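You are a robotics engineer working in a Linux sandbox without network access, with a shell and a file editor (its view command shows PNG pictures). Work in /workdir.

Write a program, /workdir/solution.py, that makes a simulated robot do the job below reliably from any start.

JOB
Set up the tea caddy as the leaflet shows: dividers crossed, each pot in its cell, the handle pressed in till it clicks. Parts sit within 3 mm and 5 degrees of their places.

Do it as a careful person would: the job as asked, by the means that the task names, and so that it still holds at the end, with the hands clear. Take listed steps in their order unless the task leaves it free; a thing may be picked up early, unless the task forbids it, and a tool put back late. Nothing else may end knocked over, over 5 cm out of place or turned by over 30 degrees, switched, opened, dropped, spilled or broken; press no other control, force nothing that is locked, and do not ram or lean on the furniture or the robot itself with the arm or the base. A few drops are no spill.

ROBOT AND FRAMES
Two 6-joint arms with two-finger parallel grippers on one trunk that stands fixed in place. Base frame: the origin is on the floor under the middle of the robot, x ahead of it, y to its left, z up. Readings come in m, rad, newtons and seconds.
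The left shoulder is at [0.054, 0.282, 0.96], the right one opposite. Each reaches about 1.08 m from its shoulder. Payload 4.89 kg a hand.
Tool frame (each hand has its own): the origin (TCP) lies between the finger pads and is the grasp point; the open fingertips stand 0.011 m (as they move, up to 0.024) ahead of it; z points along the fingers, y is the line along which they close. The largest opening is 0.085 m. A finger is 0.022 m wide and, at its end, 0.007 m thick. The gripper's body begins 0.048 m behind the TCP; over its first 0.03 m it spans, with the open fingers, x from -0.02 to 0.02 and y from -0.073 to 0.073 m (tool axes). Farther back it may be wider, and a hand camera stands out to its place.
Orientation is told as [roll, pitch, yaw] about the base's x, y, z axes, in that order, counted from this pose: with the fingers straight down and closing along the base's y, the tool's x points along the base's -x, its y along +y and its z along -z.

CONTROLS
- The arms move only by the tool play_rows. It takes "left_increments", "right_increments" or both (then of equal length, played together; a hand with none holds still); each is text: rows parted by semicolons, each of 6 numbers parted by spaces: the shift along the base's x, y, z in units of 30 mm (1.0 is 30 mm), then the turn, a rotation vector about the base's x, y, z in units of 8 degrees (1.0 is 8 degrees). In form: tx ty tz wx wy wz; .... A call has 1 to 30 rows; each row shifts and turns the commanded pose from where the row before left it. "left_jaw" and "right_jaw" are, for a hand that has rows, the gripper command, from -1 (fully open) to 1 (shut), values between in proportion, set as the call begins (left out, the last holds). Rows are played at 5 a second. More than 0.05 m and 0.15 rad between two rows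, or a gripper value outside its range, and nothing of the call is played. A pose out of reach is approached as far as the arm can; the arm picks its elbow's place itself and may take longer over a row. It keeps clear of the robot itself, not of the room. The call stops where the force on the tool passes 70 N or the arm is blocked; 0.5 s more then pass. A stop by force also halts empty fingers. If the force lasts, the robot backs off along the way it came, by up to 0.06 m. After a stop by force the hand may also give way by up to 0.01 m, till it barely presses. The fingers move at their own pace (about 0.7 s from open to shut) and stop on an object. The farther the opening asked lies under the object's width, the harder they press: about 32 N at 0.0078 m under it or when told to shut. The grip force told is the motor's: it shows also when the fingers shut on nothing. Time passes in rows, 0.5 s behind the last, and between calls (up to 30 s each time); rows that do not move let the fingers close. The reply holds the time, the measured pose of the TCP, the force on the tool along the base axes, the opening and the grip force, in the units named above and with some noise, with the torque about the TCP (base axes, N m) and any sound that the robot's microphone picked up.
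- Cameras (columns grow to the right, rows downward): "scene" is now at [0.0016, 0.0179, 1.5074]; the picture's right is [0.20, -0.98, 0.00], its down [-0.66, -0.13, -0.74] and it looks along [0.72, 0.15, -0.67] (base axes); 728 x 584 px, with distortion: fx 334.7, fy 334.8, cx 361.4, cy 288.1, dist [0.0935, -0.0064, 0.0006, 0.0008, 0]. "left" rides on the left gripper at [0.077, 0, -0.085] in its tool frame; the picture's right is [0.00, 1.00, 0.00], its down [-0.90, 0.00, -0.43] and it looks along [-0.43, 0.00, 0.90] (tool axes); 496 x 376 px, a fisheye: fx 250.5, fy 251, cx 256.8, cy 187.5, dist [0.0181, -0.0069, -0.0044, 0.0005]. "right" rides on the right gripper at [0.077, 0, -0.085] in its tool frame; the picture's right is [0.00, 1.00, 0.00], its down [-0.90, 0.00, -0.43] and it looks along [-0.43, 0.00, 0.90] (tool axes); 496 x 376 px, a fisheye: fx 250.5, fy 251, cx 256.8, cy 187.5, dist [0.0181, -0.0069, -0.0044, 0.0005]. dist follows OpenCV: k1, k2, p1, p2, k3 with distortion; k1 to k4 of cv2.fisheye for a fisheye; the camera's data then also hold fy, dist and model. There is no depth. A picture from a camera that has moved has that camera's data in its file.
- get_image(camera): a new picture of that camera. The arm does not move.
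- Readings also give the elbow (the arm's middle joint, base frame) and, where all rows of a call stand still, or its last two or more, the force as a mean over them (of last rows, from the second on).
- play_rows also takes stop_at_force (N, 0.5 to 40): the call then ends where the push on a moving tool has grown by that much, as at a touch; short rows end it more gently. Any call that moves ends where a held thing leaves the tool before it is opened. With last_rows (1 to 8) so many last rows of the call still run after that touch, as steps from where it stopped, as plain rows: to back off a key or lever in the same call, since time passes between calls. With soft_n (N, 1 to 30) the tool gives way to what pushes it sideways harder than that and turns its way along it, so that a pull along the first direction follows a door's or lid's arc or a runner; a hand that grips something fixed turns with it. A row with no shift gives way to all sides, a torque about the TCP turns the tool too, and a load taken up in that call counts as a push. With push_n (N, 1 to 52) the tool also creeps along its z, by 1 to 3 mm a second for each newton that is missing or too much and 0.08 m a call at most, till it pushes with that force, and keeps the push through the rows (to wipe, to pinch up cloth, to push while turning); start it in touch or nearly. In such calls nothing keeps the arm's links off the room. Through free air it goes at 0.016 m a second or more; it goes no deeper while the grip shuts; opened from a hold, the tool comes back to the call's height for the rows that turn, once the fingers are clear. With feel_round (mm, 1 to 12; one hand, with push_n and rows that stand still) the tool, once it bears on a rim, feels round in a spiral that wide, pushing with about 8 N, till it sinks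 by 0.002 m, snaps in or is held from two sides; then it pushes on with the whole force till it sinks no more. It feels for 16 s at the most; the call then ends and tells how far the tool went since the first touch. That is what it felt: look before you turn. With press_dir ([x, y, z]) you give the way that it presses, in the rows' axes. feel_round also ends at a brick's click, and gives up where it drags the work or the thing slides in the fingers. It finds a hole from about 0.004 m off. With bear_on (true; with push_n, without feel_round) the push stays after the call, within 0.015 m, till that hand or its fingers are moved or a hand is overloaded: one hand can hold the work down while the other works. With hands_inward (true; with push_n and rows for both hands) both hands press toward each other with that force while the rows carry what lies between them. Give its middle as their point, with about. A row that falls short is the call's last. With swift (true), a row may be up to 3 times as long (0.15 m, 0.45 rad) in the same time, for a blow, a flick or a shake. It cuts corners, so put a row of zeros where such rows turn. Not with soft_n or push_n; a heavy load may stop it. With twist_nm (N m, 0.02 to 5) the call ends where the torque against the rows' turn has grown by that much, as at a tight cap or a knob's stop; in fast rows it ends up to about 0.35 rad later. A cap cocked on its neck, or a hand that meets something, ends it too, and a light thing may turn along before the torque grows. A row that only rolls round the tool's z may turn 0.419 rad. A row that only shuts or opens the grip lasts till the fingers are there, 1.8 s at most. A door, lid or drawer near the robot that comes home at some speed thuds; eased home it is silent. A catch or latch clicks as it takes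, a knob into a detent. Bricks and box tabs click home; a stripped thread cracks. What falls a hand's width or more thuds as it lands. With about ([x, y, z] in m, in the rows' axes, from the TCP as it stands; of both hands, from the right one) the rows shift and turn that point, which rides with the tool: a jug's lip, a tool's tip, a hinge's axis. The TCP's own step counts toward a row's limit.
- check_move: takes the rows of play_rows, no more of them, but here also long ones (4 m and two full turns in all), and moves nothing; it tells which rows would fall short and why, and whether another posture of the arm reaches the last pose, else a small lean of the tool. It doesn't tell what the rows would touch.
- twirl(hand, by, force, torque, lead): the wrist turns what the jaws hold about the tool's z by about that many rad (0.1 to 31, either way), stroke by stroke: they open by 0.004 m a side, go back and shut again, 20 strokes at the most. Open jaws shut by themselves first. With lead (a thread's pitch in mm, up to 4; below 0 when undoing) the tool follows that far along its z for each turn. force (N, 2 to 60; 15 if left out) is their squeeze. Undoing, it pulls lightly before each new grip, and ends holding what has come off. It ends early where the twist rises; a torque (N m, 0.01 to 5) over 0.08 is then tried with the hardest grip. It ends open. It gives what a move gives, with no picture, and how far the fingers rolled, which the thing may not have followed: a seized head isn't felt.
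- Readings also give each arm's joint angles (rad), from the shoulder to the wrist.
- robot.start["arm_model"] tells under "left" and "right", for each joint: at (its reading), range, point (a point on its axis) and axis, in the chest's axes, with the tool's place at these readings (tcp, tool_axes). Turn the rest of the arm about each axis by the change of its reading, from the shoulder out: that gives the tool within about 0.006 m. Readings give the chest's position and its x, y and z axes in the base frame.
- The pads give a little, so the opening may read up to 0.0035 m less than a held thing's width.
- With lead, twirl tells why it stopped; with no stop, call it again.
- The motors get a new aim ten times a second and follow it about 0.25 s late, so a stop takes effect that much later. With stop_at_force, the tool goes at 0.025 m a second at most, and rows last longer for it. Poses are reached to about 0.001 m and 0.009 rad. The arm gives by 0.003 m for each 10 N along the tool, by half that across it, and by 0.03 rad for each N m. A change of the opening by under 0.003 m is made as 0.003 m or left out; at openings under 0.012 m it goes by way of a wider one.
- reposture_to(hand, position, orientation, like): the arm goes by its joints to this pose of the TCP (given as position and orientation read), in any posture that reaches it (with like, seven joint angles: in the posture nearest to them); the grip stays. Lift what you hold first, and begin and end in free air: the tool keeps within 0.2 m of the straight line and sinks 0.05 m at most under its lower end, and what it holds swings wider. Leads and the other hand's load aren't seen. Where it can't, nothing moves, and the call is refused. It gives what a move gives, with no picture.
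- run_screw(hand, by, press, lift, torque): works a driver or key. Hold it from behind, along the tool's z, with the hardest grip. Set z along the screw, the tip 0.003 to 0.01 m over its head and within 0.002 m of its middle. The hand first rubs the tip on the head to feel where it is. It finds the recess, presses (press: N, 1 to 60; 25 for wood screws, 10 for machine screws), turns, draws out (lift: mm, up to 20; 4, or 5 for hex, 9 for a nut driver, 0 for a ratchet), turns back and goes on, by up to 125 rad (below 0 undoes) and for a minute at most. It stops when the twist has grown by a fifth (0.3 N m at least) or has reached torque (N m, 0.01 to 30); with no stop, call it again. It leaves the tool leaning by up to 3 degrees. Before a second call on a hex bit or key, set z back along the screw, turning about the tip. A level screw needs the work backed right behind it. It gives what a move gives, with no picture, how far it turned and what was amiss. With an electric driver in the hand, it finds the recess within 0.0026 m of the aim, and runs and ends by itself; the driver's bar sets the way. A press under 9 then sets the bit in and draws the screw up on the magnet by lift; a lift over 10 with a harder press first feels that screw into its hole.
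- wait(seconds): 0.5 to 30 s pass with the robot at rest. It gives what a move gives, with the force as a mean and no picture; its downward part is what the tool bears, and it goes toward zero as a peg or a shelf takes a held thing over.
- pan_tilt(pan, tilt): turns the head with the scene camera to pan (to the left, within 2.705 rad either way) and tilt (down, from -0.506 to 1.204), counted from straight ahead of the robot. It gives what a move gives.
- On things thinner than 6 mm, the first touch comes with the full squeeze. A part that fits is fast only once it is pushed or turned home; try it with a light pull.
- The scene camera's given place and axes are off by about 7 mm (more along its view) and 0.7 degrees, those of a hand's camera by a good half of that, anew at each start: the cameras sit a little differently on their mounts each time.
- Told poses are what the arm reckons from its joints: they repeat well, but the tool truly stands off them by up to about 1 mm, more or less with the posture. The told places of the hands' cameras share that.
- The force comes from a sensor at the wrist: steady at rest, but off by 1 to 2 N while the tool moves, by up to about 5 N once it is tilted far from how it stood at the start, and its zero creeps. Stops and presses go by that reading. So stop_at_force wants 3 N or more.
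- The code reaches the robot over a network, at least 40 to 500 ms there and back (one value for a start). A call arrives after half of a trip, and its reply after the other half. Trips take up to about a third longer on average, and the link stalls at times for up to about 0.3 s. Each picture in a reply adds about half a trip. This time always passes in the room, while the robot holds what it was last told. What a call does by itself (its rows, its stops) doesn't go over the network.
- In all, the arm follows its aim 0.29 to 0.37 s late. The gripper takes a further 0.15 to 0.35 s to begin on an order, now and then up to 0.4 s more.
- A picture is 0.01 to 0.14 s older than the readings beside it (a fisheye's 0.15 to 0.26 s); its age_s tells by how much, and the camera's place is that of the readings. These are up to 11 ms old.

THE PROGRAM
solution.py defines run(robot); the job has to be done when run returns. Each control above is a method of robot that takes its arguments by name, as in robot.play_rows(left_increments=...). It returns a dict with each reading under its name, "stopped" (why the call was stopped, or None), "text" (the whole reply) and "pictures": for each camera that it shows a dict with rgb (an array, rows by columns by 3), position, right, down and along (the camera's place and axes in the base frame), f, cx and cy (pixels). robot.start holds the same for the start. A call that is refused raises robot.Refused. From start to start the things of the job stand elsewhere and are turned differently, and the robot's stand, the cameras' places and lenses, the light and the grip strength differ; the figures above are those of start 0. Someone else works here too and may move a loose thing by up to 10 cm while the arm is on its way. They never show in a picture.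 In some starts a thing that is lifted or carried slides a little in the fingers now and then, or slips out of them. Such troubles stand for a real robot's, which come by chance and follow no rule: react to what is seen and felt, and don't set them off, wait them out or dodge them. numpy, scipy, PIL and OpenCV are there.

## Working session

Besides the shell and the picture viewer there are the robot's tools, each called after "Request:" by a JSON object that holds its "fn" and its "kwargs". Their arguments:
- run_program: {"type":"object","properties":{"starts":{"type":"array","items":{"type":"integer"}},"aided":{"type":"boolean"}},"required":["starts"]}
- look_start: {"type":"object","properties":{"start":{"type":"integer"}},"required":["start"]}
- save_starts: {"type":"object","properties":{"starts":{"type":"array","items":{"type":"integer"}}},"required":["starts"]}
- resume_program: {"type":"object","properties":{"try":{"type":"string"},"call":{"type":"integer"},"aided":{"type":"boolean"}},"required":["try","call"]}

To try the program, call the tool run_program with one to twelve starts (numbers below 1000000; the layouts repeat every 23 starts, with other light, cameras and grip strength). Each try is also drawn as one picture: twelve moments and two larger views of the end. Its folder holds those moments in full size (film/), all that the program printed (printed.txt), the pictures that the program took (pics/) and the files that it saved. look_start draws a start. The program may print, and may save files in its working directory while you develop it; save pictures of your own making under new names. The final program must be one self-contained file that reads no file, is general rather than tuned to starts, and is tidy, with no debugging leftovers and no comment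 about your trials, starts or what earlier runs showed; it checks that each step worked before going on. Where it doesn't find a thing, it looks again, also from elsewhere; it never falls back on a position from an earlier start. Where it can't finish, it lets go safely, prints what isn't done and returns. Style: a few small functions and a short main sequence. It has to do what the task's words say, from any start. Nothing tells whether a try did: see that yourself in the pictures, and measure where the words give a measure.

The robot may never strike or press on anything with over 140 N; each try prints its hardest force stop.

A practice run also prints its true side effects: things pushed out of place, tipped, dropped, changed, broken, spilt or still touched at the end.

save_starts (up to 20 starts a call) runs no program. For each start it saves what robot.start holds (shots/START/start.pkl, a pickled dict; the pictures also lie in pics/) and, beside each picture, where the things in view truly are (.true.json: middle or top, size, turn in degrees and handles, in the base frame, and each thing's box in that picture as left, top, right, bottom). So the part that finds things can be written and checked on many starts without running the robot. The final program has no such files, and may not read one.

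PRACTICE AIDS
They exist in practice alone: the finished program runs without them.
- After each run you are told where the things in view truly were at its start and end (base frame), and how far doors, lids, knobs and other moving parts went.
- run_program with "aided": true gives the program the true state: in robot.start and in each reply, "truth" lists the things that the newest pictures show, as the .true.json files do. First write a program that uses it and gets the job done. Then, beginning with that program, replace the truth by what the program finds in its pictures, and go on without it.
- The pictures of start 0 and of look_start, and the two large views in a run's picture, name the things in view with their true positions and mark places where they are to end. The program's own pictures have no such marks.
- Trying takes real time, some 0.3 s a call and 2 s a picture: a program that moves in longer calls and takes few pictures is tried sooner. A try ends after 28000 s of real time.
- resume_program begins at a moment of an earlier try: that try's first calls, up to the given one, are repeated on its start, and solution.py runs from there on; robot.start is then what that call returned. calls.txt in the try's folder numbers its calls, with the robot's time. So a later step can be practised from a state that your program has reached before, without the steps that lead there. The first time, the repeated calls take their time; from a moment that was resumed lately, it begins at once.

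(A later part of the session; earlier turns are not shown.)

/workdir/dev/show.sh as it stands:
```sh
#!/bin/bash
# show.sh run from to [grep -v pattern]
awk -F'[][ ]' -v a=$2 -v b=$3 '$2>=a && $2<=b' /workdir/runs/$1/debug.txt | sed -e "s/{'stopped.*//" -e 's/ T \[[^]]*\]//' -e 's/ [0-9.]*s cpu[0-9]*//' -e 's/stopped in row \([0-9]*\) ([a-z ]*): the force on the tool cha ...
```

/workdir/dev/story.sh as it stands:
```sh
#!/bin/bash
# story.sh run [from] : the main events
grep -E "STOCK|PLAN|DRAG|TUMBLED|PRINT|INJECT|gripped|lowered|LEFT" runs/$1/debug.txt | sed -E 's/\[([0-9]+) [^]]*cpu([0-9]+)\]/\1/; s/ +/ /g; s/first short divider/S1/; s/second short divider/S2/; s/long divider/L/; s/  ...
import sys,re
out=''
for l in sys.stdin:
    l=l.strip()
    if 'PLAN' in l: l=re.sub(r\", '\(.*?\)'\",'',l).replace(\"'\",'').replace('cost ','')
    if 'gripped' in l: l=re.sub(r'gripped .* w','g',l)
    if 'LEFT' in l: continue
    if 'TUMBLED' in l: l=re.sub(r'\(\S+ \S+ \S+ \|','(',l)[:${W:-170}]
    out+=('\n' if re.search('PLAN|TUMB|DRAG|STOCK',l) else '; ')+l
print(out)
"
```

Request:
{"fn": "run_program", "kwargs": {"starts": [59,60,61,62,63,64,65,66,67,68,69,70]}}

```text
start 59: the program ran to its end; ended at 441 s after 179 calls; force stops 0; side effects: none; picture: runs/030_start59/film.png
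truly, at the start (base frame, m): tea caddy middle [0.523, 0.58, 0.766], turned -45.0 degrees; short divider middle [0.413, 0.72, 0.769], turned 41.0 degrees; short divider middle [0.436, 0.693, 0.769], turned 41.0 degrees; long divider middle [0.39, 0.746, 0.769], turned 41.0 degrees; tea pot middle [0.381, 0.525, 0.777], turned 79.0 degrees; sugar pot middle [0.765, 0.522, 0.777], turned 146.0 degrees; cardamom pot middle [0.713, 0.422, 0.777], turned 82.0 degrees; ginger pot middle [0.626, 0.36, 0.777], turned -37.0 degrees; coffee pot middle [0.473, 0.406, 0.777], turned -133.0 degrees; milk powder pot middle [0.627, 0.462, 0.777], turned -36.0 degrees; caddy handle middle [0.364, 0.776, 0.804], turned 41.0 degrees; divider rack middle [0.397, 0.738, 0.75], turned -49.0 degrees; chai carton middle [0.679, 0.247, 0.751], turned -41.0 degrees; green mailer left front ear middle [0.796, 0.128, 0.741], turned to -0.0 degrees (shut 90.0, open 0.0); cocoa carton middle [0.731, 0.305, 0.75], turned -50.0 degrees; green mailer left inner wall middle [0.8, 0.236, 0.741], turned to -0.0 degrees (shut 90.0, open 0.0)
truly, at the end (base frame, m): tea caddy middle [0.523, 0.58, 0.766], turned -45.0 degrees; short divider middle [0.544, 0.56, 0.771], turned 45.0 degrees; short divider middle [0.503, 0.601, 0.771], turned 45.0 degrees; long divider middle [0.523, 0.581, 0.771], turned -45.0 degrees; tea pot middle [0.502, 0.642, 0.787], turned 45.0 degrees; sugar pot middle [0.546, 0.601, 0.787], turned 125.0 degrees; cardamom pot middle [0.586, 0.559, 0.787], turned 106.0 degrees; ginger pot middle [0.46, 0.601, 0.787], turned -48.0 degrees; coffee pot middle [0.503, 0.56, 0.787], turned -153.0 degrees; milk powder pot middle [0.545, 0.518, 0.787], turned -19.0 degrees; caddy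 handle middle [0.523, 0.58, 0.814], turned -45.0 degrees; divider rack middle [0.397, 0.738, 0.75], turned -49.0 degrees
truly, parts that move: green mailer left front ear turns from 90 (shut) to 0 (open) degrees: -0 at the start, -0 to -0 on the way, -0 at the end; green mailer left inner wall turns from 90 (shut) to 0 (open) degrees: -0 at the start, -0 to -0 on the way, -0 at the end

start 60: the program ran to its end; ended at 754 s after 302 calls; force stops 0; side effects: none; picture: runs/030_start60/film.png
truly, at the start (base frame, m): tea caddy middle [0.724, 0.129, 0.766], turned 137.0 degrees; short divider middle [0.776, 0.357, 0.769], turned 5.0 degrees; short divider middle [0.779, 0.322, 0.769], turned 5.0 degrees; long divider middle [0.772, 0.392, 0.769], turned 5.0 degrees; tea pot middle [0.801, -0.097, 0.777], turned -31.0 degrees; sugar pot middle [0.917, 0.224, 0.777], turned 100.0 degrees; cardamom pot middle [0.651, -0.078, 0.777], turned 43.0 degrees; ginger pot middle [0.998, -0.134, 0.777], turned -14.0 degrees; coffee pot middle [0.93, 0.116, 0.777], turned 77.0 degrees; milk powder pot middle [0.906, 0.009, 0.777], turned -120.0 degrees; caddy handle middle [0.768, 0.432, 0.804], turned 5.0 degrees; chai carton middle [0.655, -0.205, 0.751], turned -86.0 degrees; cocoa carton middle [0.733, -0.201, 0.75], turned -95.0 degrees; green mailer left inner wall middle [0.732, -0.299, 0.741], turned to -0.0 degrees (shut 90.0, open 0.0); toffee carton middle [0.811, -0.205, 0.75], turned -87.0 degrees; green mailer left wall top middle [0.732, -0.33, 0.741], turned to -0.0 degrees (shut 90.0, open 0.0)
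truly, at the end (base frame, m): tea caddy middle [0.724, 0.129, 0.766], turned 137.0 degrees; short divider middle [0.703, 0.149, 0.771], turned 47.0 degrees; short divider middle [0.745, 0.108, 0.771], turned 47.0 degrees; long divider middle [0.725, 0.128, 0.771], turned -43.0 degrees; tea pot middle [0.746, 0.067, 0.787], turned -18.0 degrees; sugar pot middle [0.705, 0.107, 0.787], turned 90.0 degrees; cardamom pot middle [0.661, 0.148, 0.787], turned 60.0 degrees; ginger pot middle [0.787, 0.108, 0.787], turned 56.0 degrees; coffee pot middle [0.744, 0.15, 0.787], turned 93.0 degrees; milk powder pot middle [0.7, 0.19, 0.787], turned -89.0 degrees; caddy handle middle [0.724, 0.129, 0.814], turned -43.0 degrees; green mailer left front ear middle [0.653, -0.373, 0.741], turned to -0.0 degrees (shut 90.0, open 0.0); green mailer front wall middle [0.652, -0.48, 0.741], turned to 0.0 degrees (shut 90.0, open 0.0); chai carton middle [0.655, -0.205, 0.751], turned -86.0 degrees; green mailer left outer wall middle [0.732, -0.363, 0.741], turned to -0.0 degrees (shut 90.0, open 0.0); green mailer left wall top middle [0.732, -0.33, 0.741], turned to -0.0 degrees (shut 90.0, open 0.0)
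truly, parts that move: green mailer left inner wall turns from 90 (shut) to 0 (open) degrees: -0 at the start, -0 to -0 on the way, -0 at the end; green mailer left wall top turns from 90 (shut) to 0 (open) degrees: -0 at the start, -0 to -0 on the way, -0 at the end; green mailer left front ear turns from 90 (shut) to 0 (open) degrees: -0 at the start, -0 to -0 on the way, -0 at the end; green mailer front wall turns from 90 (shut) to 0 (open) degrees: 0 at the start, 0 to 0 on the way, 0 at the end; green mailer left outer wall turns from 90 (shut) to 0 (open) degrees: -0 at the start, -0 to -0 on the way, -0 at the end; green mailer left lid wing turns from 90 (shut) to 0 (open) degrees: 0 at the start, 0 to 0 on the way, 0 at the end; green mailer left back ear turns from 90 (shut) to 0 (open) degrees: 0 at the start, 0 to 0 on the way, 0 at the end
Trying again: the second short divider slipped out.
Trying again: the fingers met something on the way to the long divider.

start 61: the program ran to its end; ended at 415 s after 179 calls; force stops 0; side effects: none; picture: runs/030_start61/film.png
truly, at the start (base frame, m): tea caddy middle [0.786, 0.085, 0.766], turned -5.0 degrees; short divider middle [0.765, 0.308, 0.769], turned -6.0 degrees; short divider middle [0.761, 0.273, 0.769], turned -6.0 degrees; long divider middle [0.769, 0.343, 0.769], turned -6.0 degrees; tea pot middle [0.8, -0.043, 0.777], turned 93.0 degrees; sugar pot middle [0.977, 0.073, 0.777], turned 55.0 degrees; cardamom pot middle [0.716, -0.159, 0.777], turned -52.0 degrees; ginger pot middle [0.704, -0.064, 0.777], turned -70.0 degrees; coffee pot middle [0.904, -0.056, 0.777], turned -55.0 degrees; milk powder pot middle [0.969, 0.202, 0.777], turned -32.0 degrees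; caddy handle middle [0.774, 0.382, 0.804], turned -6.0 degrees; chai carton middle [0.705, -0.255, 0.751], turned -86.0 degrees; divider rack middle [0.768, 0.332, 0.75], turned -96.0 degrees; cocoa carton middle [0.783, -0.251, 0.75], turned -95.0 degrees; green mailer left inner wall middle [0.782, -0.349, 0.741], turned to -0.0 degrees (shut 90.0, open 0.0); toffee carton middle [0.861, -0.255, 0.75], turned -87.0 degrees
truly, at the end (base frame, m): tea caddy middle [0.787, 0.084, 0.766], turned -5.0 degrees; short divider middle [0.817, 0.08, 0.771], turned -95.0 degrees; short divider middle [0.758, 0.086, 0.771], turned -95.0 degrees; long divider middle [0.787, 0.083, 0.771], turned -5.0 degrees; tea pot middle [0.73, 0.117, 0.787], turned 98.0 degrees; sugar pot middle [0.789, 0.113, 0.787], turned 50.0 degrees; cardamom pot middle [0.848, 0.108, 0.787], turned -46.0 degrees; ginger pot middle [0.727, 0.058, 0.787], turned -95.0 degrees; coffee pot middle [0.784, 0.055, 0.787], turned -79.0 degrees; milk powder pot middle [0.843, 0.05, 0.787], turned -72.0 degrees; caddy handle middle [0.787, 0.084, 0.814], turned -5.0 degrees; chai carton middle [0.705, -0.255, 0.751], turned -86.0 degrees; green mailer left front ear middle [0.703, -0.423, 0.741], turned to -0.0 degrees (shut 90.0, open 0.0); green mailer front wall middle [0.702, -0.53, 0.741], turned to 0.0 degrees (shut 90.0, open 0.0)
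truly, parts that move: green mailer left inner wall turns from 90 (shut) to 0 (open) degrees: -0 at the start, -0 to -0 on the way, -0 at the end; green mailer left front ear turns from 90 (shut) to 0 (open) degrees: -0 at the start, -0 to -0 on the way, -0 at the end; green mailer front wall turns from 90 (shut) to 0 (open) degrees: 0 at the start, 0 to 0 on the way, 0 at the end; green mailer left wall top turns from 90 (shut) to 0 (open) degrees: -0 at the start, -0 to -0 on the way, -0 at the end

start 62: the program ran to its end; ended at 436 s after 178 calls; force stops 0; side effects: none; picture: runs/030_start62/film.png
truly, at the start (base frame, m): tea caddy middle [0.828, 0.098, 0.766], turned -11.0 degrees; short divider middle [0.794, 0.305, 0.769], turned 21.0 degrees; short divider middle [0.807, 0.273, 0.769], turned 21.0 degrees; long divider middle [0.782, 0.338, 0.769], turned 21.0 degrees; tea pot middle [0.65, -0.109, 0.777], turned 82.0 degrees; sugar pot middle [0.658, 0.0, 0.777], turned -29.0 degrees; cardamom pot middle [0.857, -0.047, 0.777], turned 160.0 degrees; ginger pot middle [0.769, -0.108, 0.777], turned 98.0 degrees; coffee pot middle [0.948, -0.141, 0.777], turned 115.0 degrees; milk powder pot middle [0.849, -0.129, 0.777], turned -93.0 degrees; caddy handle middle [0.767, 0.375, 0.804], turned 21.0 degrees; divider rack middle [0.786, 0.328, 0.75], turned -69.0 degrees; chai carton middle [0.705, -0.255, 0.751], turned -86.0 degrees; cocoa carton middle [0.783, -0.251, 0.75], turned -95.0 degrees
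truly, at the end (base frame, m): tea caddy middle [0.829, 0.098, 0.766], turned -11.0 degrees; short divider middle [0.858, 0.093, 0.771], turned -101.0 degrees; short divider middle [0.8, 0.105, 0.771], turned -101.0 degrees; long divider middle [0.83, 0.099, 0.771], turned -11.0 degrees; tea pot middle [0.777, 0.139, 0.787], turned 104.0 degrees; sugar pot middle [0.835, 0.127, 0.787], turned -8.0 degrees; cardamom pot middle [0.892, 0.115, 0.787], turned 180.0 degrees; ginger pot middle [0.766, 0.081, 0.787], turned 72.0 degrees; coffee pot middle [0.822, 0.069, 0.787], turned 170.0 degrees; milk powder pot middle [0.881, 0.057, 0.787], turned -44.0 degrees; caddy handle middle [0.829, 0.098, 0.814], turned -11.0 degrees; chai carton middle [0.705, -0.255, 0.751], turned -86.0 degrees; green mailer left front ear middle [0.703, -0.423, 0.741], turned to -0.0 degrees (shut 90.0, open 0.0)
truly, parts that move: green mailer left front ear turns from 90 (shut) to 0 (open) degrees: -0 at the start, -0 to -0 on the way, -0 at the end; green mailer left inner wall turns from 90 (shut) to 0 (open) degrees: -0 at the start, -0 to -0 on the way, -0 at the end; green mailer left wall top turns from 90 (shut) to 0 (open) degrees: -0 at the start, -0 to -0 on the way, -0 at the end

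start 63: the program ran to its end; ended at 405 s after 182 calls; force stops 0; side effects: none; picture: runs/030_start63/film.png
truly, at the start (base frame, m): tea caddy middle [0.82, 0.096, 0.766], turned -95.0 degrees; short divider middle [0.776, 0.303, 0.769], turned -13.0 degrees; short divider middle [0.768, 0.269, 0.769], turned -13.0 degrees; long divider middle [0.784, 0.338, 0.769], turned -13.0 degrees; tea pot middle [0.752, -0.149, 0.777], turned 70.0 degrees; sugar pot middle [0.973, -0.013, 0.777], turned 108.0 degrees; cardamom pot middle [0.859, -0.074, 0.777], turned 163.0 degrees; ginger pot middle [0.688, 0.075, 0.777], turned 18.0 degrees; coffee pot middle [0.869, -0.181, 0.777], turned -8.0 degrees; milk powder pot middle [0.962, 0.188, 0.777], turned 160.0 degrees; caddy handle middle [0.793, 0.376, 0.804], turned -13.0 degrees; divider rack middle [0.781, 0.327, 0.75], turned -103.0 degrees; chai carton middle [0.705, -0.255, 0.751], turned -86.0 degrees; cocoa carton middle [0.783, -0.251, 0.75], turned -95.0 degrees
truly, at the end (base frame, m): tea caddy middle [0.82, 0.096, 0.766], turned -95.0 degrees; short divider middle [0.817, 0.067, 0.771], turned -5.0 degrees; short divider middle [0.822, 0.126, 0.771], turned -5.0 degrees; long divider middle [0.82, 0.097, 0.771], turned -95.0 degrees; tea pot middle [0.855, 0.151, 0.787], turned 57.0 degrees; sugar pot middle [0.848, 0.094, 0.787], turned 101.0 degrees; cardamom pot middle [0.844, 0.034, 0.787], turned 176.0 degrees; ginger pot middle [0.796, 0.158, 0.787], turned -18.0 degrees; coffee pot middle [0.791, 0.099, 0.787], turned -2.0 degrees; milk powder pot middle [0.785, 0.039, 0.787], turned 156.0 degrees; caddy handle middle [0.82, 0.096, 0.814], turned -95.0 degrees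; divider rack middle [0.781, 0.327, 0.75], turned -103.0 degrees
truly, parts that move: green mailer left inner wall turns from 90 (shut) to 0 (open) degrees: -0 at the start, -0 to -0 on the way, -0 at the end

start 64: the program ran to its end; ended at 410 s after 177 calls; force stops 0; side effects: none; picture: runs/030_start64/film.png
truly, at the start (base frame, m): tea caddy middle [0.864, 0.23, 0.766], turned 85.0 degrees; short divider middle [0.812, 0.412, 0.769], turned 0.0 degrees; short divider middle [0.812, 0.377, 0.769], turned 0.0 degrees; long divider middle [0.812, 0.447, 0.769], turned 0.0 degrees; tea pot middle [0.783, 0.027, 0.777], turned -179.0 degrees; sugar pot middle [0.965, 0.027, 0.777], turned -113.0 degrees; cardamom pot middle [0.686, -0.007, 0.777], turned 146.0 degrees; ginger pot middle [0.698, 0.285, 0.777], turned 75.0 degrees; coffee pot middle [0.884, 0.044, 0.777], turned -94.0 degrees; milk powder pot middle [0.703, 0.184, 0.777], turned 125.0 degrees; caddy handle middle [0.813, 0.487, 0.804], turned 0.0 degrees; chai carton middle [0.705, -0.155, 0.751], turned -86.0 degrees; cocoa carton middle [0.783, -0.151, 0.75], turned -95.0 degrees; divider rack middle [0.812, 0.436, 0.75], turned -90.0 degrees; green mailer left inner wall middle [0.782, -0.249, 0.741], turned to -0.0 degrees (shut 90.0, open 0.0); green mailer left front ear middle [0.703, -0.323, 0.741], turned to -0.0 degrees (shut 90.0, open 0.0)
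truly, at the end (base frame, m): tea caddy middle [0.864, 0.23, 0.766], turned 85.0 degrees; short divider middle [0.867, 0.259, 0.771], turned -5.0 degrees; short divider middle [0.862, 0.2, 0.771], turned -5.0 degrees; long divider middle [0.864, 0.229, 0.771], turned 85.0 degrees; tea pot middle [0.83, 0.174, 0.787], turned 147.0 degrees; sugar pot middle [0.836, 0.233, 0.787], turned -74.0 degrees; cardamom pot middle [0.84, 0.292, 0.787], turned 170.0 degrees; ginger pot middle [0.888, 0.169, 0.787], turned 27.0 degrees; coffee pot middle [0.894, 0.227, 0.787], turned -30.0 degrees; milk powder pot middle [0.899, 0.286, 0.787], turned 134.0 degrees; caddy handle middle [0.864, 0.23, 0.814], turned 85.0 degrees; green mailer left front ear middle [0.703, -0.323, 0.741], turned to -0.0 degrees (shut 90.0, open 0.0); green mailer front wall middle [0.702, -0.43, 0.741], turned to 0.0 degrees (shut 90.0, open 0.0); chai carton middle [0.705, -0.155, 0.751], turned -86.0 degrees
truly, parts that move: green mailer left inner wall turns from 90 (shut) to 0 (open) degrees: -0 at the start, -0 to -0 on the way, -0 at the end; green mailer left front ear turns from 90 (shut) to 0 (open) degrees: -0 at the start, -0 to -0 on the way, -0 at the end; green mailer front wall turns from 90 (shut) to 0 (open) degrees: 0 at the start, 0 to 0 on the way, 0 at the end

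start 65: the program ran to its end; ended at 624 s after 278 calls; force stops 0; side effects: none; picture: runs/030_start65/film.png
truly, at the start (base frame, m): tea caddy middle [0.755, 0.094, 0.766], turned -88.0 degrees; short divider middle [0.858, 0.298, 0.769], turned -2.0 degrees; short divider middle [0.857, 0.263, 0.769], turned -2.0 degrees; long divider middle [0.86, 0.333, 0.769], turned -2.0 degrees; tea pot middle [0.74, -0.074, 0.777], turned -87.0 degrees; sugar pot middle [0.623, 0.103, 0.777], turned 96.0 degrees; cardamom pot middle [0.931, 0.103, 0.777], turned -7.0 degrees; ginger pot middle [0.663, -0.103, 0.777], turned 119.0 degrees; coffee pot middle [0.824, -0.158, 0.777], turned -78.0 degrees; milk powder pot middle [0.631, 0.015, 0.777], turned -49.0 degrees; caddy handle middle [0.861, 0.373, 0.804], turned -2.0 degrees; chai carton middle [0.655, -0.255, 0.751], turned -86.0 degrees; cocoa carton middle [0.733, -0.251, 0.75], turned -95.0 degrees; green mailer left inner wall middle [0.732, -0.349, 0.741], turned to -0.0 degrees (shut 90.0, open 0.0); green mailer left front ear middle [0.653, -0.423, 0.741], turned to -0.0 degrees (shut 90.0, open 0.0); green mailer left wall top middle [0.732, -0.38, 0.741], turned to -0.0 degrees (shut 90.0, open 0.0)
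truly, at the end (base frame, m): tea caddy middle [0.755, 0.094, 0.766], turned -88.0 degrees; short divider middle [0.757, 0.064, 0.771], turned 2.0 degrees; short divider middle [0.755, 0.123, 0.771], turned 2.0 degrees; long divider middle [0.755, 0.095, 0.771], turned -88.0 degrees; tea pot middle [0.782, 0.154, 0.787], turned -98.0 degrees; sugar pot middle [0.786, 0.094, 0.787], turned 71.0 degrees; cardamom pot middle [0.786, 0.036, 0.787], turned -2.0 degrees; ginger pot middle [0.725, 0.151, 0.787], turned -172.0 degrees; coffee pot middle [0.727, 0.093, 0.787], turned 125.0 degrees; milk powder pot middle [0.728, 0.035, 0.787], turned -39.0 degrees; caddy handle middle [0.755, 0.094, 0.814], turned -88.0 degrees; green mailer left front ear middle [0.653, -0.423, 0.741], turned to -0.0 degrees (shut 90.0, open 0.0); chai carton middle [0.655, -0.255, 0.751], turned -86.0 degrees; green mailer front wall middle [0.652, -0.53, 0.741], turned to 0.0 degrees (shut 90.0, open 0.0); green mailer left wall top middle [0.732, -0.38, 0.741], turned to -0.0 degrees (shut 90.0, open 0.0); green mailer left inner wall middle [0.732, -0.349, 0.741], turned to -0.0 degrees (shut 90.0, open 0.0)
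truly, parts that move: green mailer left inner wall turns from 90 (shut) to 0 (open) degrees: -0 at the start, -0 to -0 on the way, -0 at the end; green mailer left front ear turns from 90 (shut) to 0 (open) degrees: -0 at the start, -0 to -0 on the way, -0 at the end; green mailer left wall top turns from 90 (shut) to 0 (open) degrees: -0 at the start, -0 to -0 on the way, -0 at the end; green mailer front wall turns from 90 (shut) to 0 (open) degrees: 0 at the start, 0 to 0 on the way, 0 at the end
Trying again: the coffee pot slipped out.
Trying again: the ginger pot slipped out.

start 66: the program ran to its end; ended at 603 s after 245 calls; force stops 0; side effects: none; picture: runs/030_start66/film.png
truly, at the start (base frame, m): tea caddy middle [0.83, 0.09, 0.766], turned -90.0 degrees; short divider middle [0.882, 0.302, 0.769], turned -14.0 degrees; short divider middle [0.873, 0.268, 0.769], turned -14.0 degrees; long divider middle [0.89, 0.336, 0.769], turned -14.0 degrees; tea pot middle [0.685, -0.053, 0.777], turned 87.0 degrees; sugar pot middle [0.841, -0.093, 0.777], turned 107.0 degrees; cardamom pot middle [0.761, -0.081, 0.777], turned -62.0 degrees; ginger pot middle [0.68, 0.065, 0.777], turned 100.0 degrees; coffee pot middle [0.987, -0.029, 0.777], turned 11.0 degrees; milk powder pot middle [0.689, 0.19, 0.777], turned -39.0 degrees; caddy handle middle [0.899, 0.375, 0.804], turned -14.0 degrees; chai carton middle [0.705, -0.255, 0.751], turned -86.0 degrees; cocoa carton middle [0.783, -0.251, 0.75], turned -95.0 degrees; toffee carton middle [0.861, -0.255, 0.75], turned -87.0 degrees; green mailer left inner wall middle [0.782, -0.349, 0.741], turned to -0.0 degrees (shut 90.0, open 0.0); green mailer left wall top middle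 [0.782, -0.38, 0.741], turned to -0.0 degrees (shut 90.0, open 0.0)
truly, at the end (base frame, m): tea caddy middle [0.83, 0.09, 0.766], turned -90.0 degrees; short divider middle [0.83, 0.061, 0.771], turned 180.0 degrees; short divider middle [0.83, 0.12, 0.771], turned 0.0 degrees; long divider middle [0.83, 0.09, 0.771], turned -90.0 degrees; tea pot middle [0.86, 0.148, 0.787], turned 66.0 degrees; sugar pot middle [0.861, 0.09, 0.787], turned 96.0 degrees; cardamom pot middle [0.859, 0.031, 0.787], turned -54.0 degrees; ginger pot middle [0.802, 0.148, 0.787], turned 75.0 degrees; coffee pot middle [0.8, 0.091, 0.787], turned -20.0 degrees; milk powder pot middle [0.801, 0.032, 0.787], turned -41.0 degrees; caddy handle middle [0.83, 0.09, 0.814], turned -90.0 degrees; green mailer left front ear middle [0.703, -0.423, 0.741], turned to -0.0 degrees (shut 90.0, open 0.0); chai carton middle [0.705, -0.255, 0.751], turned -86.0 degrees; green mailer front wall middle [0.702, -0.53, 0.741], turned to 0.0 degrees (shut 90.0, open 0.0); green mailer left outer wall middle [0.782, -0.413, 0.741], turned to -0.0 degrees (shut 90.0, open 0.0); green mailer left wall top middle [0.782, -0.38, 0.741], turned to -0.0 degrees (shut 90.0, open 0.0)
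truly, parts that move: green mailer left inner wall turns from 90 (shut) to 0 (open) degrees: -0 at the start, -0 to -0 on the way, -0 at the end; green mailer left wall top turns from 90 (shut) to 0 (open) degrees: -0 at the start, -0 to -0 on the way, -0 at the end; green mailer left front ear turns from 90 (shut) to 0 (open) degrees: -0 at the start, -0 to -0 on the way, -0 at the end; green mailer front wall turns from 90 (shut) to 0 (open) degrees: 0 at the start, 0 to 0 on the way, 0 at the end; green mailer left outer wall turns from 90 (shut) to 0 (open) degrees: -0 at the start, -0 to -0 on the way, -0 at the end
Trying again: the second short divider slipped out.

start 67: the program ran to its end; ended at 378 s after 177 calls; force stops 0; side effects: none; picture: runs/030_start67/film.png
truly, at the start (base frame, m): tea caddy middle [0.731, 0.186, 0.766], turned 10.0 degrees; short divider middle [0.802, 0.378, 0.769], turned -27.0 degrees; short divider middle [0.787, 0.347, 0.769], turned -27.0 degrees; long divider middle [0.818, 0.41, 0.769], turned -27.0 degrees; tea pot middle [0.901, 0.224, 0.777], turned -175.0 degrees; sugar pot middle [0.911, 0.032, 0.777], turned -32.0 degrees; cardamom pot middle [0.621, -0.044, 0.777], turned 156.0 degrees; ginger pot middle [0.822, -0.022, 0.777], turned 162.0 degrees; coffee pot middle [0.646, 0.048, 0.777], turned 138.0 degrees; milk powder pot middle [0.738, 0.045, 0.777], turned 46.0 degrees; caddy handle middle [0.836, 0.445, 0.804], turned -27.0 degrees; chai carton middle [0.655, -0.155, 0.751], turned -86.0 degrees; cocoa carton middle [0.733, -0.151, 0.75], turned -95.0 degrees; toffee carton middle [0.811, -0.155, 0.75], turned -87.0 degrees; green mailer left inner wall middle [0.732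, -0.249, 0.741], turned to -0.0 degrees (shut 90.0, open 0.0); green mailer left wall top middle [0.732, -0.28, 0.741], turned to -0.0 degrees (shut 90.0, open 0.0)
truly, at the end (base frame, m): tea caddy middle [0.731, 0.186, 0.766], turned 10.0 degrees; short divider middle [0.76, 0.191, 0.771], turned -80.0 degrees; short divider middle [0.702, 0.181, 0.771], turned -80.0 degrees; long divider middle [0.732, 0.186, 0.771], turned 10.0 degrees; tea pot middle [0.667, 0.205, 0.787], turned -178.0 degrees; sugar pot middle [0.726, 0.215, 0.787], turned -12.0 degrees; cardamom pot middle [0.784, 0.225, 0.787], turned -179.0 degrees; ginger pot middle [0.679, 0.145, 0.787], turned 143.0 degrees; coffee pot middle [0.736, 0.157, 0.787], turned 116.0 degrees; milk powder pot middle [0.795, 0.167, 0.787], turned 37.0 degrees; caddy handle middle [0.731, 0.186, 0.814], turned 10.0 degrees; green mailer left front ear middle [0.653, -0.323, 0.741], turned to -0.0 degrees (shut 90.0, open 0.0); chai carton middle [0.655, -0.155, 0.751], turned -86.0 degrees; green mailer front wall middle [0.652, -0.43, 0.741], turned to 0.0 degrees (shut 90.0, open 0.0); green mailer left wall top middle [0.732, -0.28, 0.741], turned to -0.0 degrees (shut 90.0, open 0.0); green mailer left outer wall middle [0.732, -0.313, 0.741], turned to -0.0 degrees (shut 90.0, open 0.0)
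truly, parts that move: green mailer left inner wall turns from 90 (shut) to 0 (open) degrees: -0 at the start, -0 to -0 on the way, -0 at the end; green mailer left wall top turns from 90 (shut) to 0 (open) degrees: -0 at the start, -0 to -0 on the way, -0 at the end; green mailer left front ear turns from 90 (shut) to 0 (open) degrees: -0 at the start, -0 to -0 on the way, -0 at the end; green mailer front wall turns from 90 (shut) to 0 (open) degrees: 0 at the start, 0 to 0 on the way, 0 at the end; green mailer left outer wall turns from 90 (shut) to 0 (open) degrees: -0 at the start, -0 to -0 on the way, -0 at the end

start 68: the program ran to its end; ended at 460 s after 192 calls; force stops 0; side effects: none; picture: runs/030_start68/film.png
truly, at the start (base frame, m): tea caddy middle [0.922, 0.139, 0.766], turned -91.0 degrees; short divider middle [0.788, 0.338, 0.769], turned -18.0 degrees; short divider middle [0.777, 0.305, 0.769], turned -18.0 degrees; long divider middle [0.799, 0.371, 0.769], turned -18.0 degrees; tea pot middle [0.803, 0.134, 0.777], turned -70.0 degrees; sugar pot middle [0.911, -0.117, 0.777], turned 23.0 degrees; cardamom pot middle [0.92, -0.016, 0.777], turned 83.0 degrees; ginger pot middle [0.692, 0.164, 0.777], turned -97.0 degrees; coffee pot middle [0.785, 0.039, 0.777], turned -51.0 degrees; milk powder pot middle [1.001, -0.083, 0.777], turned -20.0 degrees; caddy handle middle [0.811, 0.409, 0.804], turned -18.0 degrees; divider rack middle [0.795, 0.361, 0.75], turned -108.0 degrees; chai carton middle [0.705, -0.205, 0.751], turned -86.0 degrees; cocoa carton middle [0.783, -0.201, 0.75], turned -95.0 degrees
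truly, at the end (base frame, m): tea caddy middle [0.922, 0.139, 0.766], turned -91.0 degrees; short divider middle [0.922, 0.109, 0.771], turned -1.0 degrees; short divider middle [0.923, 0.168, 0.771], turned -1.0 degrees; long divider middle [0.922, 0.138, 0.771], turned 89.0 degrees; tea pot middle [0.952, 0.197, 0.787], turned -104.0 degrees; sugar pot middle [0.951, 0.139, 0.787], turned 23.0 degrees; cardamom pot middle [0.951, 0.079, 0.787], turned 99.0 degrees; ginger pot middle [0.895, 0.197, 0.787], turned -125.0 degrees; coffee pot middle [0.893, 0.139, 0.787], turned -71.0 degrees; milk powder pot middle [0.89, 0.081, 0.787], turned -15.0 degrees; caddy handle middle [0.922, 0.139, 0.814], turned -90.0 degrees; green mailer left front ear middle [0.703, -0.373, 0.741], turned to -0.0 degrees (shut 90.0, open 0.0); chai carton middle [0.705, -0.205, 0.751], turned -86.0 degrees
truly, parts that move: green mailer left front ear turns from 90 (shut) to 0 (open) degrees: -0 at the start, -0 to -0 on the way, -0 at the end; green mailer left inner wall turns from 90 (shut) to 0 (open) degrees: -0 at the start, -0 to -0 on the way, -0 at the end

start 69: the program ran to its end; ended at 402 s after 178 calls; force stops 0; side effects: none; picture: runs/030_start69/film.png
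truly, at the start (base frame, m): tea caddy middle [0.783, 0.134, 0.766], turned -5.0 degrees; short divider middle [0.871, 0.331, 0.769], turned -14.0 degrees; short divider middle [0.862, 0.297, 0.769], turned -14.0 degrees; long divider middle [0.879, 0.365, 0.769], turned -14.0 degrees; tea pot middle [0.712, -0.079, 0.777], turned -19.0 degrees; sugar pot middle [0.972, 0.01, 0.777], turned -180.0 degrees; cardamom pot middle [0.795, -0.121, 0.777], turned 156.0 degrees; ginger pot middle [0.922, -0.114, 0.777], turned -26.0 degrees; coffee pot middle [0.961, 0.147, 0.777], turned 96.0 degrees; milk powder pot middle [0.85, -0.03, 0.777], turned -80.0 degrees; caddy handle middle [0.889, 0.404, 0.804], turned -14.0 degrees; chai carton middle [0.705, -0.205, 0.751], turned -86.0 degrees; cocoa carton middle [0.783, -0.201, 0.75], turned -95.0 degrees; green mailer left inner wall middle [0.782, -0.299, 0.741], turned to -0.0 degrees (shut 90.0, open 0.0); green mailer left front ear middle [0.703, -0.373, 0.741], turned to -0.0 degrees (shut 90.0, open 0.0); green mailer left wall top middle [0.782, -0.33, 0.741], turned to -0.0 degrees (shut 90.0, open 0.0)
truly, at the end (base frame, m): tea caddy middle [0.783, 0.135, 0.766], turned -5.0 degrees; short divider middle [0.813, 0.133, 0.771], turned -95.0 degrees; short divider middle [0.754, 0.138, 0.771], turned -95.0 degrees; long divider middle [0.784, 0.135, 0.771], turned -6.0 degrees; tea pot middle [0.728, 0.17, 0.787], turned 6.0 degrees; sugar pot middle [0.785, 0.165, 0.787], turned -162.0 degrees; cardamom pot middle [0.845, 0.159, 0.787], turned 178.0 degrees; ginger pot middle [0.722, 0.111, 0.787], turned 32.0 degrees; coffee pot middle [0.78, 0.105, 0.787], turned 127.0 degrees; milk powder pot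 middle [0.84, 0.1, 0.787], turned -103.0 degrees; caddy handle middle [0.783, 0.135, 0.814], turned -5.0 degrees; green mailer left front ear middle [0.703, -0.373, 0.741], turned to -0.0 degrees (shut 90.0, open 0.0); green mailer front wall middle [0.702, -0.48, 0.741], turned to 0.0 degrees (shut 90.0, open 0.0); chai carton middle [0.705, -0.205, 0.751], turned -86.0 degrees
truly, parts that move: green mailer left inner wall turns from 90 (shut) to 0 (open) degrees: -0 at the start, -0 to -0 on the way, -0 at the end; green mailer left front ear turns from 90 (shut) to 0 (open) degrees: -0 at the start, -0 to -0 on the way, -0 at the end; green mailer left wall top turns from 90 (shut) to 0 (open) degrees: -0 at the start, -0 to -0 on the way, -0 at the end; green mailer front wall turns from 90 (shut) to 0 (open) degrees: 0 at the start, 0 to 0 on the way, 0 at the end

start 70: the program ran to its end; ended at 422 s after 172 calls; force stops 0; side effects: none; picture: runs/030_start70/film.png
truly, at the start (base frame, m): tea caddy middle [0.829, 0.141, 0.766], turned 9.0 degrees; short divider middle [0.798, 0.354, 0.769], turned -7.0 degrees; short divider middle [0.793, 0.319, 0.769], turned -7.0 degrees; long divider middle [0.802, 0.389, 0.769], turned -7.0 degrees; tea pot middle [0.619, -0.049, 0.777], turned -162.0 degrees; sugar pot middle [0.982, -0.077, 0.777], turned 112.0 degrees; cardamom pot middle [0.66, 0.182, 0.777], turned 71.0 degrees; ginger pot middle [0.66, 0.084, 0.777], turned 163.0 degrees; coffee pot middle [0.845, -0.092, 0.777], turned 67.0 degrees; milk powder pot middle [0.71, -0.041, 0.777], turned 144.0 degrees; caddy handle middle [0.806, 0.429, 0.804], turned -7.0 degrees; chai carton middle [0.655, -0.205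, 0.751], turned -86.0 degrees; cocoa carton middle [0.733, -0.201, 0.75], turned -95.0 degrees; toffee carton middle [0.811, -0.205, 0.75], turned -87.0 degrees; green mailer left inner wall middle [0.732, -0.299, 0.741], turned to -0.0 degrees (shut 90.0, open 0.0); divider rack middle [0.8, 0.378, 0.75], turned -97.0 degrees
truly, at the end (base frame, m): tea caddy middle [0.829, 0.141, 0.766], turned 9.0 degrees; short divider middle [0.858, 0.146, 0.771], turned -81.0 degrees; short divider middle [0.8, 0.137, 0.771], turned -81.0 degrees; long divider middle [0.829, 0.141, 0.771], turned 9.0 degrees; tea pot middle [0.766, 0.161, 0.787], turned -134.0 degrees; sugar pot middle [0.823, 0.17, 0.787], turned 143.0 degrees; cardamom pot middle [0.883, 0.179, 0.787], turned 78.0 degrees; ginger pot middle [0.775, 0.103, 0.787], turned 139.0 degrees; coffee pot middle [0.834, 0.113, 0.787], turned 36.0 degrees; milk powder pot middle [0.892, 0.12, 0.787], turned 132.0 degrees; caddy handle middle [0.829, 0.141, 0.814], turned 9.0 degrees; green mailer left front ear middle [0.653, -0.373, 0.741], turned to -0.0 degrees (shut 90.0, open 0.0); chai carton middle [0.655, -0.205, 0.751], turned -86.0 degrees; green mailer front wall middle [0.652, -0.48, 0.741], turned to 0.0 degrees (shut 90.0, open 0.0); green mailer left wall top middle [0.732, -0.33, 0.741], turned to -0.0 degrees (shut 90.0, open 0.0); green mailer left inner wall middle [0.732, -0.299, 0.741], turned to -0.0 degrees (shut 90.0, open 0.0)
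truly, parts that move: green mailer left inner wall turns from 90 (shut) to 0 (open) degrees: -0 at the start, -0 to -0 on the way, -0 at the end; green mailer left front ear turns from 90 (shut) to 0 (open) degrees: -0 at the start, -0 to -0 on the way, -0 at the end; green mailer front wall turns from 90 (shut) to 0 (open) degrees: 0 at the start, 0 to 0 on the way, 0 at the end; green mailer left wall top turns from 90 (shut) to 0 (open) degrees: -0 at the start, -0 to -0 on the way, -0 at the end; green mailer left lid wing turns from 90 (shut) to 0 (open) degrees: 0 at the start, 0 to 0 on the way, 0 at the end
```

```bash
cd /workdir; cat dev/ends.py; ls runs/030_start59; python dev/ends.py <<'E'
59 523 580 -45 544 560 503 601 523 581 502 642 546 601 586 559 460 601 503 560 545 518 523 580
60 724 129 137 703 149 745 108 725 128 746 67 705 107 661 148 787 108 744 150 700 190 724 129
61 787 84 -5 817 80 758 86 787 83 730 117 789 113 848 108 727 58 784 55 843 50 787 84
62 829 98 -11 858 93 800 105 830 99 777 139 835 127 892 115 766 81 822 69 881 57 829 98
63 820 96 -95 817 67 822 126 820 97 855 151 848 94 844 34 796 158 791 99 785 39 820 96
64 864 230 85 867 259 862 200 864 229 830 174 836 233 840 292 888 169 894 227 899 286 864 230
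65 755 94 -88 757 64 755 123 755 95 782 154 786 94 786 36 725 151 727 93 728 35 755 94
66 830 90 -90 830 61 830 120 830 90 860 148 861 90 859 31 802 148 800 91 801 32 830 90
67 731 186 10 760 191 702 181 732 186 667 205 726 215 784 225 679 145 736 157 795 167 731 186
68 922 139 -91 922 109 923 168 922 138 952 197 951 139 951 79 895 197 893 139 890 81 922 139
69 783 135 -5 813 133 754 138 784 135 728 170 785 165 845 159 722 111 780 105 840 100 783 135
70 829 141 9 858 146 800 137 829 141 766 161 823 170 883 179 775 103 834 113 892 120 829 141
E
for s in 60 65 66 68; do echo == $s; W=150 dev/story.sh 030_start$s | grep -v "pot XX" | cut -c1-260; done
```

```text
# usage: lines "start cx cy yaw | S S L tea sugar cardamom ginger coffee milk handle" (x y in mm each)
import sys, numpy as np
H = dict(L=(0,0), tea=(-59,29.5), sugar=(0,29.5), card=(59,29.5), ginger=(-59,-29.5), coffee=(0,-29.5), milk=(59,-29.5), handle=(0,0))
for line in sys.stdin:
    v = [float(t) for t in line.replace('|',' ').split()]
    if not v: continue
    s, c, yaw, p = int(v[0]), np.array(v[1:3]), np.radians(v[3]), np.array(v[4:]).reshape(-1, 2)
    R = np.array([[np.cos(yaw), -np.sin(yaw)], [np.sin(yaw), np.cos(yaw)]])
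    q = (p - c) @ R
    homes = np.array([(29.5*np.sign(q[0,0]),0), (-29.5*np.sign(q[0,0]),0), *H.values()])
    d = np.linalg.norm(q - homes, axis=1)
    print(s, 'max %.1f' % d.max(), np.round(d, 1), 'mean shift', np.round((q - homes)[3:9].mean(0), 1))
calls.txt
debug.txt
film
film.png
log.pkl
pics
printed.txt
solution.py
59 max 2.1 [0.9 0.9 1.  0.6 2.1 0.4 0.4 1.2 1.3 0. ] mean shift [0.4 0.6]
60 max 2.4 [0.6 1.1 1.4 1.  1.2 0.4 2.4 0.6 1.3 0. ] mean shift [-0.3  0.6]
61 max 2.2 [1.6 0.7 1.  1.7 0.7 0.4 2.2 0.6 0.6 0. ] mean shift [-0.1 -0.5]
62 max 1.4 [0.6 1.4 1.4 0.8 0.4 0.9 0.9 1.4 0.8 0. ] mean shift [-0.2 -0. ]
63 max 1.5 [0.6 0.8 1.  1.3 1.5 0.7 0.7 0.6 0.9 0. ] mean shift [ 0.2 -0.2]
64 max 1.5 [0.6 0.8 1.  0.6 1.5 0.7 0.4 0.7 0.5 0. ] mean shift [ 0.2 -0.5]
65 max 1.8 [1.1 1.1 1.  0.4 1.8 0.5 1.8 1.5 1.1 0. ] mean shift [0.2 0.7]
66 max 1.8 [0.5 0.5 0.  1.1 1.5 0.5 1.8 1.1 1.1 0. ] mean shift [0.  0.5]
67 max 2.0 [0.1 0.1 1.  0.8 0.1 0.3 2.  0.1 0.8 0. ] mean shift [ 0.1 -0.4]
68 max 2.1 [0.7 0.7 1.  0.7 0.7 0.7 2.1 0.7 1.5 0. ] mean shift [0.3 0. ]
69 max 1.3 [0.8 0.6 1.  1.3 0.8 0.7 0.4 0.7 0.9 0. ] mean shift [0.3 0. ]
70 max 1.4 [0.4 0.6 0.  0.1 1.4 0.5 0.5 1.2 1.1 0. ] mean shift [-0.2  0. ]
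== 60

9 PLAN S1 (left 0.42 w 5); 15 g 4.8; 24 low -0.2
27 PLAN S2 (left 0.68 w 5); 32 g 4.8; [33] PRINT the S2 slipped out.
45 TUMBLED S2 0.80 ( 89.46 -0.08 -174.57) middle [774.9 366.3 761.8] truth []
45 DRAG S2 (856.0 374.0 784.9 | 0.00 0.00 -84.57) [-71. -7. 0.]
61 TUMBLED S2 0.68 ( 84.80 9.92 -174.48) middle [714.6 359.7 759.3] truth []
61 PLAN S2 (left 0.88 w 42) (right 0.14 w 5) (left 0.00 w 5); 68 g 42.4; 75 g 5.2; 85 g 5.2; 93 low -6.4
108 TUMBLED S2 0.78 ( 0.63 0.04 -175.56) middle [780.5 357.8 769.4] truth []
108 PLAN S2 (left 0.65 w 5); 113 g 4.8; 123 low -0.1
126 PLAN handle (left 0.00 w 18); 132 g 18.0; 136 low -1.3
139 PLAN L (left 0.56 w 5)
141 PLAN L (left 0.56 w 5)
143 PLAN L (left 0.77 w 5); [147] PRINT the fingers met something on the way to the L.
159 TUMBLED L 0.65 ( -11.38 -0.04 4.64) middle [773.3 394.2 768.6] truth []
159 PLAN L (left 0.99 w 5); 164 g 4.8; 172 low -0.1
175 PLAN cardamom (left 0.00 w 37); 181 g 37.6; 186 low 1.7
189 PLAN sugar (left 0.25 w 37); 195 g 37.6; 201 low 1.8
204 PLAN tea (left 0.35 w 37); 210 g 38.0; 216 low 0.1
219 PLAN milk powder (left 0.74 w 37); 225 g 37.6; 231 low 0.1
234 PLAN coffee (left 0.54 w 37); 239 g 38.0; 244 low -0.4
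247 PLAN ginger (right 1.19 w 37); 261 g 38.0; 267 low 0.2
283 TUMBLED ginger 0.74 ( -0.06 -0.35 58.64) middle [786.3 107.7 787.2] truth []
283 PLAN handle (left 0.04 w 18); 288 g 18.0; 296 low -0.6
== 65

9 PLAN S1 (left 0.26 w 5); 15 g 4.8; 22 low -0.1
25 PLAN S2 (left 0.54 w 5); 31 g 4.8; 41 low -0.1
44 PLAN handle (left 0.00 w 18); 50 g 18.1; 54 low -0.9
57 PLAN L (left 0.77 w 5); 63 g 4.8; 73 low -0.2
76 PLAN cardamom (left 0.62 w 37); 81 g 37.2; 86 low 0.1
89 PLAN sugar (left 0.04 w 37); 95 g 37.9; 101 low 1.6
104 PLAN tea (left 0.05 w 37); 110 g 37.2; 116 low -0.3
119 PLAN milk powder (left 0.00 w 37); 125 g 37.9; 131 low -0.0
134 PLAN coffee (left 0.80 w 37); 140 g 37.9; [141] PRINT the coffee slipped out.
153 TUMBLED coffee 0.62 ( 88.51 -28.39 -113.76) middle [ 779.7 -136.2 765.2] truth []
153 PLAN coffee (left 2.45 w 37); 158 g 37.7; 164 low 3.1
178 TUMBLED coffee 0.64 ( -0.63 -0.09 135.85) middle [777.4 -84.7 777.2] truth []
178 PLAN coffee (left 0.28 w 37); 184 g 37.9; 189 low 5.7; 190 low 5.7
205 TUMBLED coffee 0.55 ( 1.02 -1.12 119.74) middle [727. 94.2 787.8] truth []
205 PLAN ginger (left 0.05 w 37); 210 g 37.2; [211] PRINT the ginger slipped out.
223 TUMBLED ginger 0.59 ( -91.83 -51.85 152.71) middle [655.1 -95.5 764.9] truth []
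223 PLAN ginger (left 1.80 w 37); 228 g 37.9; 233 low 1.7
247 TUMBLED ginger 0.73 ( -0.06 0.01 177.76) middle [716.6 -85.1 776.9] truth []
247 PLAN ginger (left 0.05 w 37); 252 g 37.7; 257 low 2.0
260 PLAN handle (left 0.25 w 18); 266 g 18.1; 272 low 0.6
== 66

9 PLAN S1 (left 0.27 w 5); 15 g 4.7; 22 low 0.2
25 PLAN S2 (left 0.54 w 5); 30 g 4.7; [31] PRINT the S2 slipped out.
43 TUMBLED S2 0.69 ( 89.80 -23.35 -0.64) middle [843.5 154.4 775.4] truth []
43 PLAN S2 (left 0.28 w 42) (right 0.14 w 5) (left 0.00 w 5); 49 g 42.0; 57 g 5.3; 67 g 4.7; 75 low 0.2
90 TUMBLED S2 0.75 ( 0.26 0.11 166.49) middle [883.5 302.3 769. ] truth []
90 PLAN S2 (left 0.55 w 5); 96 g 4.7; 104 low -0.2
107 PLAN handle (left 0.02 w 18); 112 g 18.0; 117 low -1.1
120 PLAN L (left 0.80 w 5); 126 g 4.7; 135 low 0.1
138 PLAN cardamom (left 0.35 w 37); 143 g 37.5; 149 low 0.2
152 PLAN sugar (left 0.72 w 37)
154 PLAN sugar (left 0.17 w 37); 159 g 38.0; 165 low 2.4
168 PLAN tea (left 0.06 w 37); 174 g 38.0; 180 low 0.6
183 PLAN milk powder (left 0.00 w 37); 189 g 38.0; 194 low 0.5
197 PLAN coffee (left 1.69 w 37); 203 g 37.5; 209 low 0.2
212 PLAN ginger (left 0.05 w 37); 218 g 37.5; 224 low 2.7; 225 low 2.7
228 PLAN handle (left 0.27 w 18); 233 g 17.5; 239 low 0.3
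== 68

11 PLAN S1 (left 0.55 w 5); 17 g 4.8; 24 low -0.2
27 PLAN S2 (left 0.82 w 5); 32 g 4.8; 39 low -0.3
42 PLAN handle (left 0.05 w 18); 47 g 18.0; 51 low -1.1
54 PLAN L (left 1.61 w 5); 60 g 4.8; 69 low 0.6
72 PLAN cardamom (left 0.91 w 37); 78 g 38.0; 83 low 0.9
86 PLAN sugar (left 1.26 w 37); 92 g 37.6; 98 low 0.9
101 PLAN tea (left 0.71 w 37); 107 g 37.6; 113 low 0.1
116 PLAN milk powder (left 1.96 w 37); 121 g 38.0; 126 low 0.3
129 PLAN coffee (left 0.35 w 37); 135 g 38.0; 140 low 1.1
143 PLAN ginger (left 0.18 w 37); 149 g 37.2; 155 low 3.2; 156 low 3.1
171 TUMBLED ginger 0.76 ( -0.03 0.32 -143.12) middle [895.2 197. 787.3] truth []
171 PLAN handle (left 1.48 w 18); 177 g 18.0; 186 low 1.5
```

```bash
cd /workdir; W=200 dev/show.sh 030_start60 138 165 | grep -v "match .*pot"
```

```text
[138]   go l (779.2 322.1 895.3 | 0.00 0.07 4.93) err [0.  0.4 0.5] [-0.  1. -0.] F [-0.3, 0.0, -0.8] w 27.6 0.0   
[139]   match rack r0.02 0.61 (773.7 383.1 739.8 | 0.00 -0.00 4.88) d [-0.2  0.8 -0.2]
[139]   refine handle 0.83 (778.9 322.3 747.8 | -0.01 -0.08 4.90) local (0.0 -61.0 7.8 | -0.01 -0.08 0.02)
[139] PLAN long divider ('left cost 0.56 w 5', '(0.0 3.8 42.0 | -6.00 0.00 0.00)')
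[140]   go l (771.9 404.3 851.7 | -6.00 0.00 4.88) err [ 0.6 -0.4 -0. ] [-0.  2.  1.] F [0.0, 0.3, -0.1] w 17.6 0.1   
[141]   match rack r0.02 0.57 (774.5 383.7 740.5 | 0.00 0.00 4.72) d [0.8 0.6 0.5]
[141]   slot [0.46 0.59 0.42 0.69 0.35] (-0.0 6.5 8.6 | -11.41 -0.00 -0.02)
[141] PLAN long divider ('left cost 0.56 w 5', '(0.0 -3.4 42.0 | 5.41 0.00 0.00)')
[142]   go l (772.9 401.8 854.1 | -6.00 -0.00 4.70) err [-0.1  0.2 -0.3] [-0.  2.  4.] F [-0.4, 0.6, -0.3] w 17.6 0.1   
[143]   match rack r0.02 0.52 (774.4 383.3 740.4 | 0.00 0.00 4.78) d [-0.1 -0.4  0.4]
[143]   slot [0.45 0.34 0.19 0.33 0.18] (-0.3 3.7 8.1 | -4.23 -0.00 1.33)
[143] PLAN long divider ('left cost 0.77 w 5', '(0.0 1.1 42.2 | -1.77 0.00 0.00)')
[144]   go l (772.6 397.8 854.1 | -6.00 -0.00 6.11) err [-0.5 -0.4 -0. ] [-0. -2. -2.] F [0.1, 0.8, -0.9] w 17.6 0.1   
[145]   match rack r0.02 0.54 (774.4 382.3 739.4 | -0.00 0.00 4.64) d [ 0.1 -1.  -0.6]
[145]   slot [0.39 0.32 0.21 0.14 0.19] (-9.4 3.0 8.1 | -4.04 0.00 0.11)
[146]   go l (763.7 398.4 887.3 | -5.80 0.00 4.75) err [0.1 0.1 0.6] [-3. -4.  1.] F [-0.3, -0.1, -0.8] w 17.6 0.0   
[147]   go l (764.6 388.6 790.5 | -5.94 -0.15 4.79) err [-0.6  2.1 23.8] [ 1. -1.  0.] F [-0.3, 0.4, 0.9] w 17.6 0.6 {'stop_at_force': 5} TOUCH
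[147] PRINT Trying again: the fingers met something on the way to the long divider.
[148]   go l (764.0 390.7 814.3 | -5.90 -0.23 4.81) err [0. 0. 0.] [0. 0. 0.] F [-0.2, 0.6, 0.0] w 27.6 0.0   
[149]   go l (763.4 398.1 886.6 | -5.90 -0.23 4.81) err [-0.4  0.3 -0.2] [-0. -0. -0.] F [-0.3, 0.4, -0.8] w 27.6 0.1   
[150]   go r (430.4 -365.2 1071.4 | 0.16 -0.16 -12.59) err [-0.3  0.2  0.1] [ 0. -0. -0.] F [-0.5, 0.0, 0.1] w 48.8 0.1   
[151]   go r (430.2 -365.1 1071.5 | 0.17 -0.17 -12.60) err [-0.1  0.1  0. ] [ 0. -0. -0.] F [-0.6, 0.0, 0.1] w 48.8 0.0   
[152]   go l (767.6 445.9 940.0 | 0.00 0.00 -92.77) err [0.2 0.3 0.1] [-0. -2. -2.] F [-0.5, -0.2, -0.7] w 84.8 0.0   
[154]   go l (671.0 390.5 926.5 | -0.00 -10.00 -2.77) err [-0.2 -0.4 -0.9] [-2.  6.  2.] F [0.2, 0.5, -1.3] w 84.8 0.1   
[156]   go l (761.8 326.0 940.0 | 0.00 0.00 87.23) err [ 0.3 -0.2 -0.8] [ 0.  5. -1.] F [-0.5, 0.4, -0.7] w 84.8 0.0   
[157]   match rack r0.02 0.51 (774.4 382.4 739.3 | -0.01 0.00 3.88) d [-0.   0.1 -0.7]
[158]   go l (704.5 403.9 932.2 | -13.12 -21.47 29.73) err [-0.6 -0.2  0.6] [ 2. -4.  3.] F [0.0, 0.6, -2.2] w 84.8 0.0   
[159]   match rack r0.02 0.68 (774.6 382.6 738.8 | -0.00 0.00 5.12) d [ 0.2  0.2 -1.2]
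[159] TUMBLED long divider 0.65 (773.7 390.1 748.0 | -11.38 -0.04 4.64) middle [773.3 394.2 768.6] views 4 truth []
[159] PLAN long divider ('left cost 0.99 w 5', '(6.3 0.0 44.2 | 0.00 15.00 0.00)')
[160]   go l (778.2 411.7 853.5 | -11.77 14.66 1.61) err [-0.3 -0.  -0.3] [-3. -1. -1.] F [-0.8, 0.7, 0.3] w 18.0 0.1   
[161]   match rack r0.02 0.71 (773.9 380.4 738.4 | -0.00 -0.00 4.40) d [-0.8 -2.2 -1.6]
[161]   refine long divider 0.86 (773.7 390.2 748.0 | -11.38 -0.05 4.66) local (773.7 390.2 748.0 | -11.38 -0.05 4.66)
[162]   go l (778.2 411.8 853.5 | -11.77 14.65 1.63) err [-0.2 -0.1  0. ] [ 2. -1. -0.] F [-0.6, 0.5, 0.7] w 18.0 0.1   
[163]   go l (779.1 399.3 791.4 | -11.68 14.62 1.65) err [ 0.9 -0.6 -0.9] [ 1. -0. -0.] F [-0.7, 0.5, 0.6] w 18.0 0.1 {'stop_at_force': 5}  
[164]   go l (779.1 399.3 791.4 | -11.68 14.62 1.65) err [ 0.9 -0.4 -0.8] [ 1. -0. -0.] F [-0.9, 1.4, 0.8] w 4.8 28.1   
[164] gripped long divider w 4.8
[165]   go l (728.6 123.8 869.4 | 0.00 15.00 -43.14) err [-0.2  0.  -0.2] [ 2. -2.  3.] F [-1.1, 0.3, 0.4] w 4.8 28.2   
```

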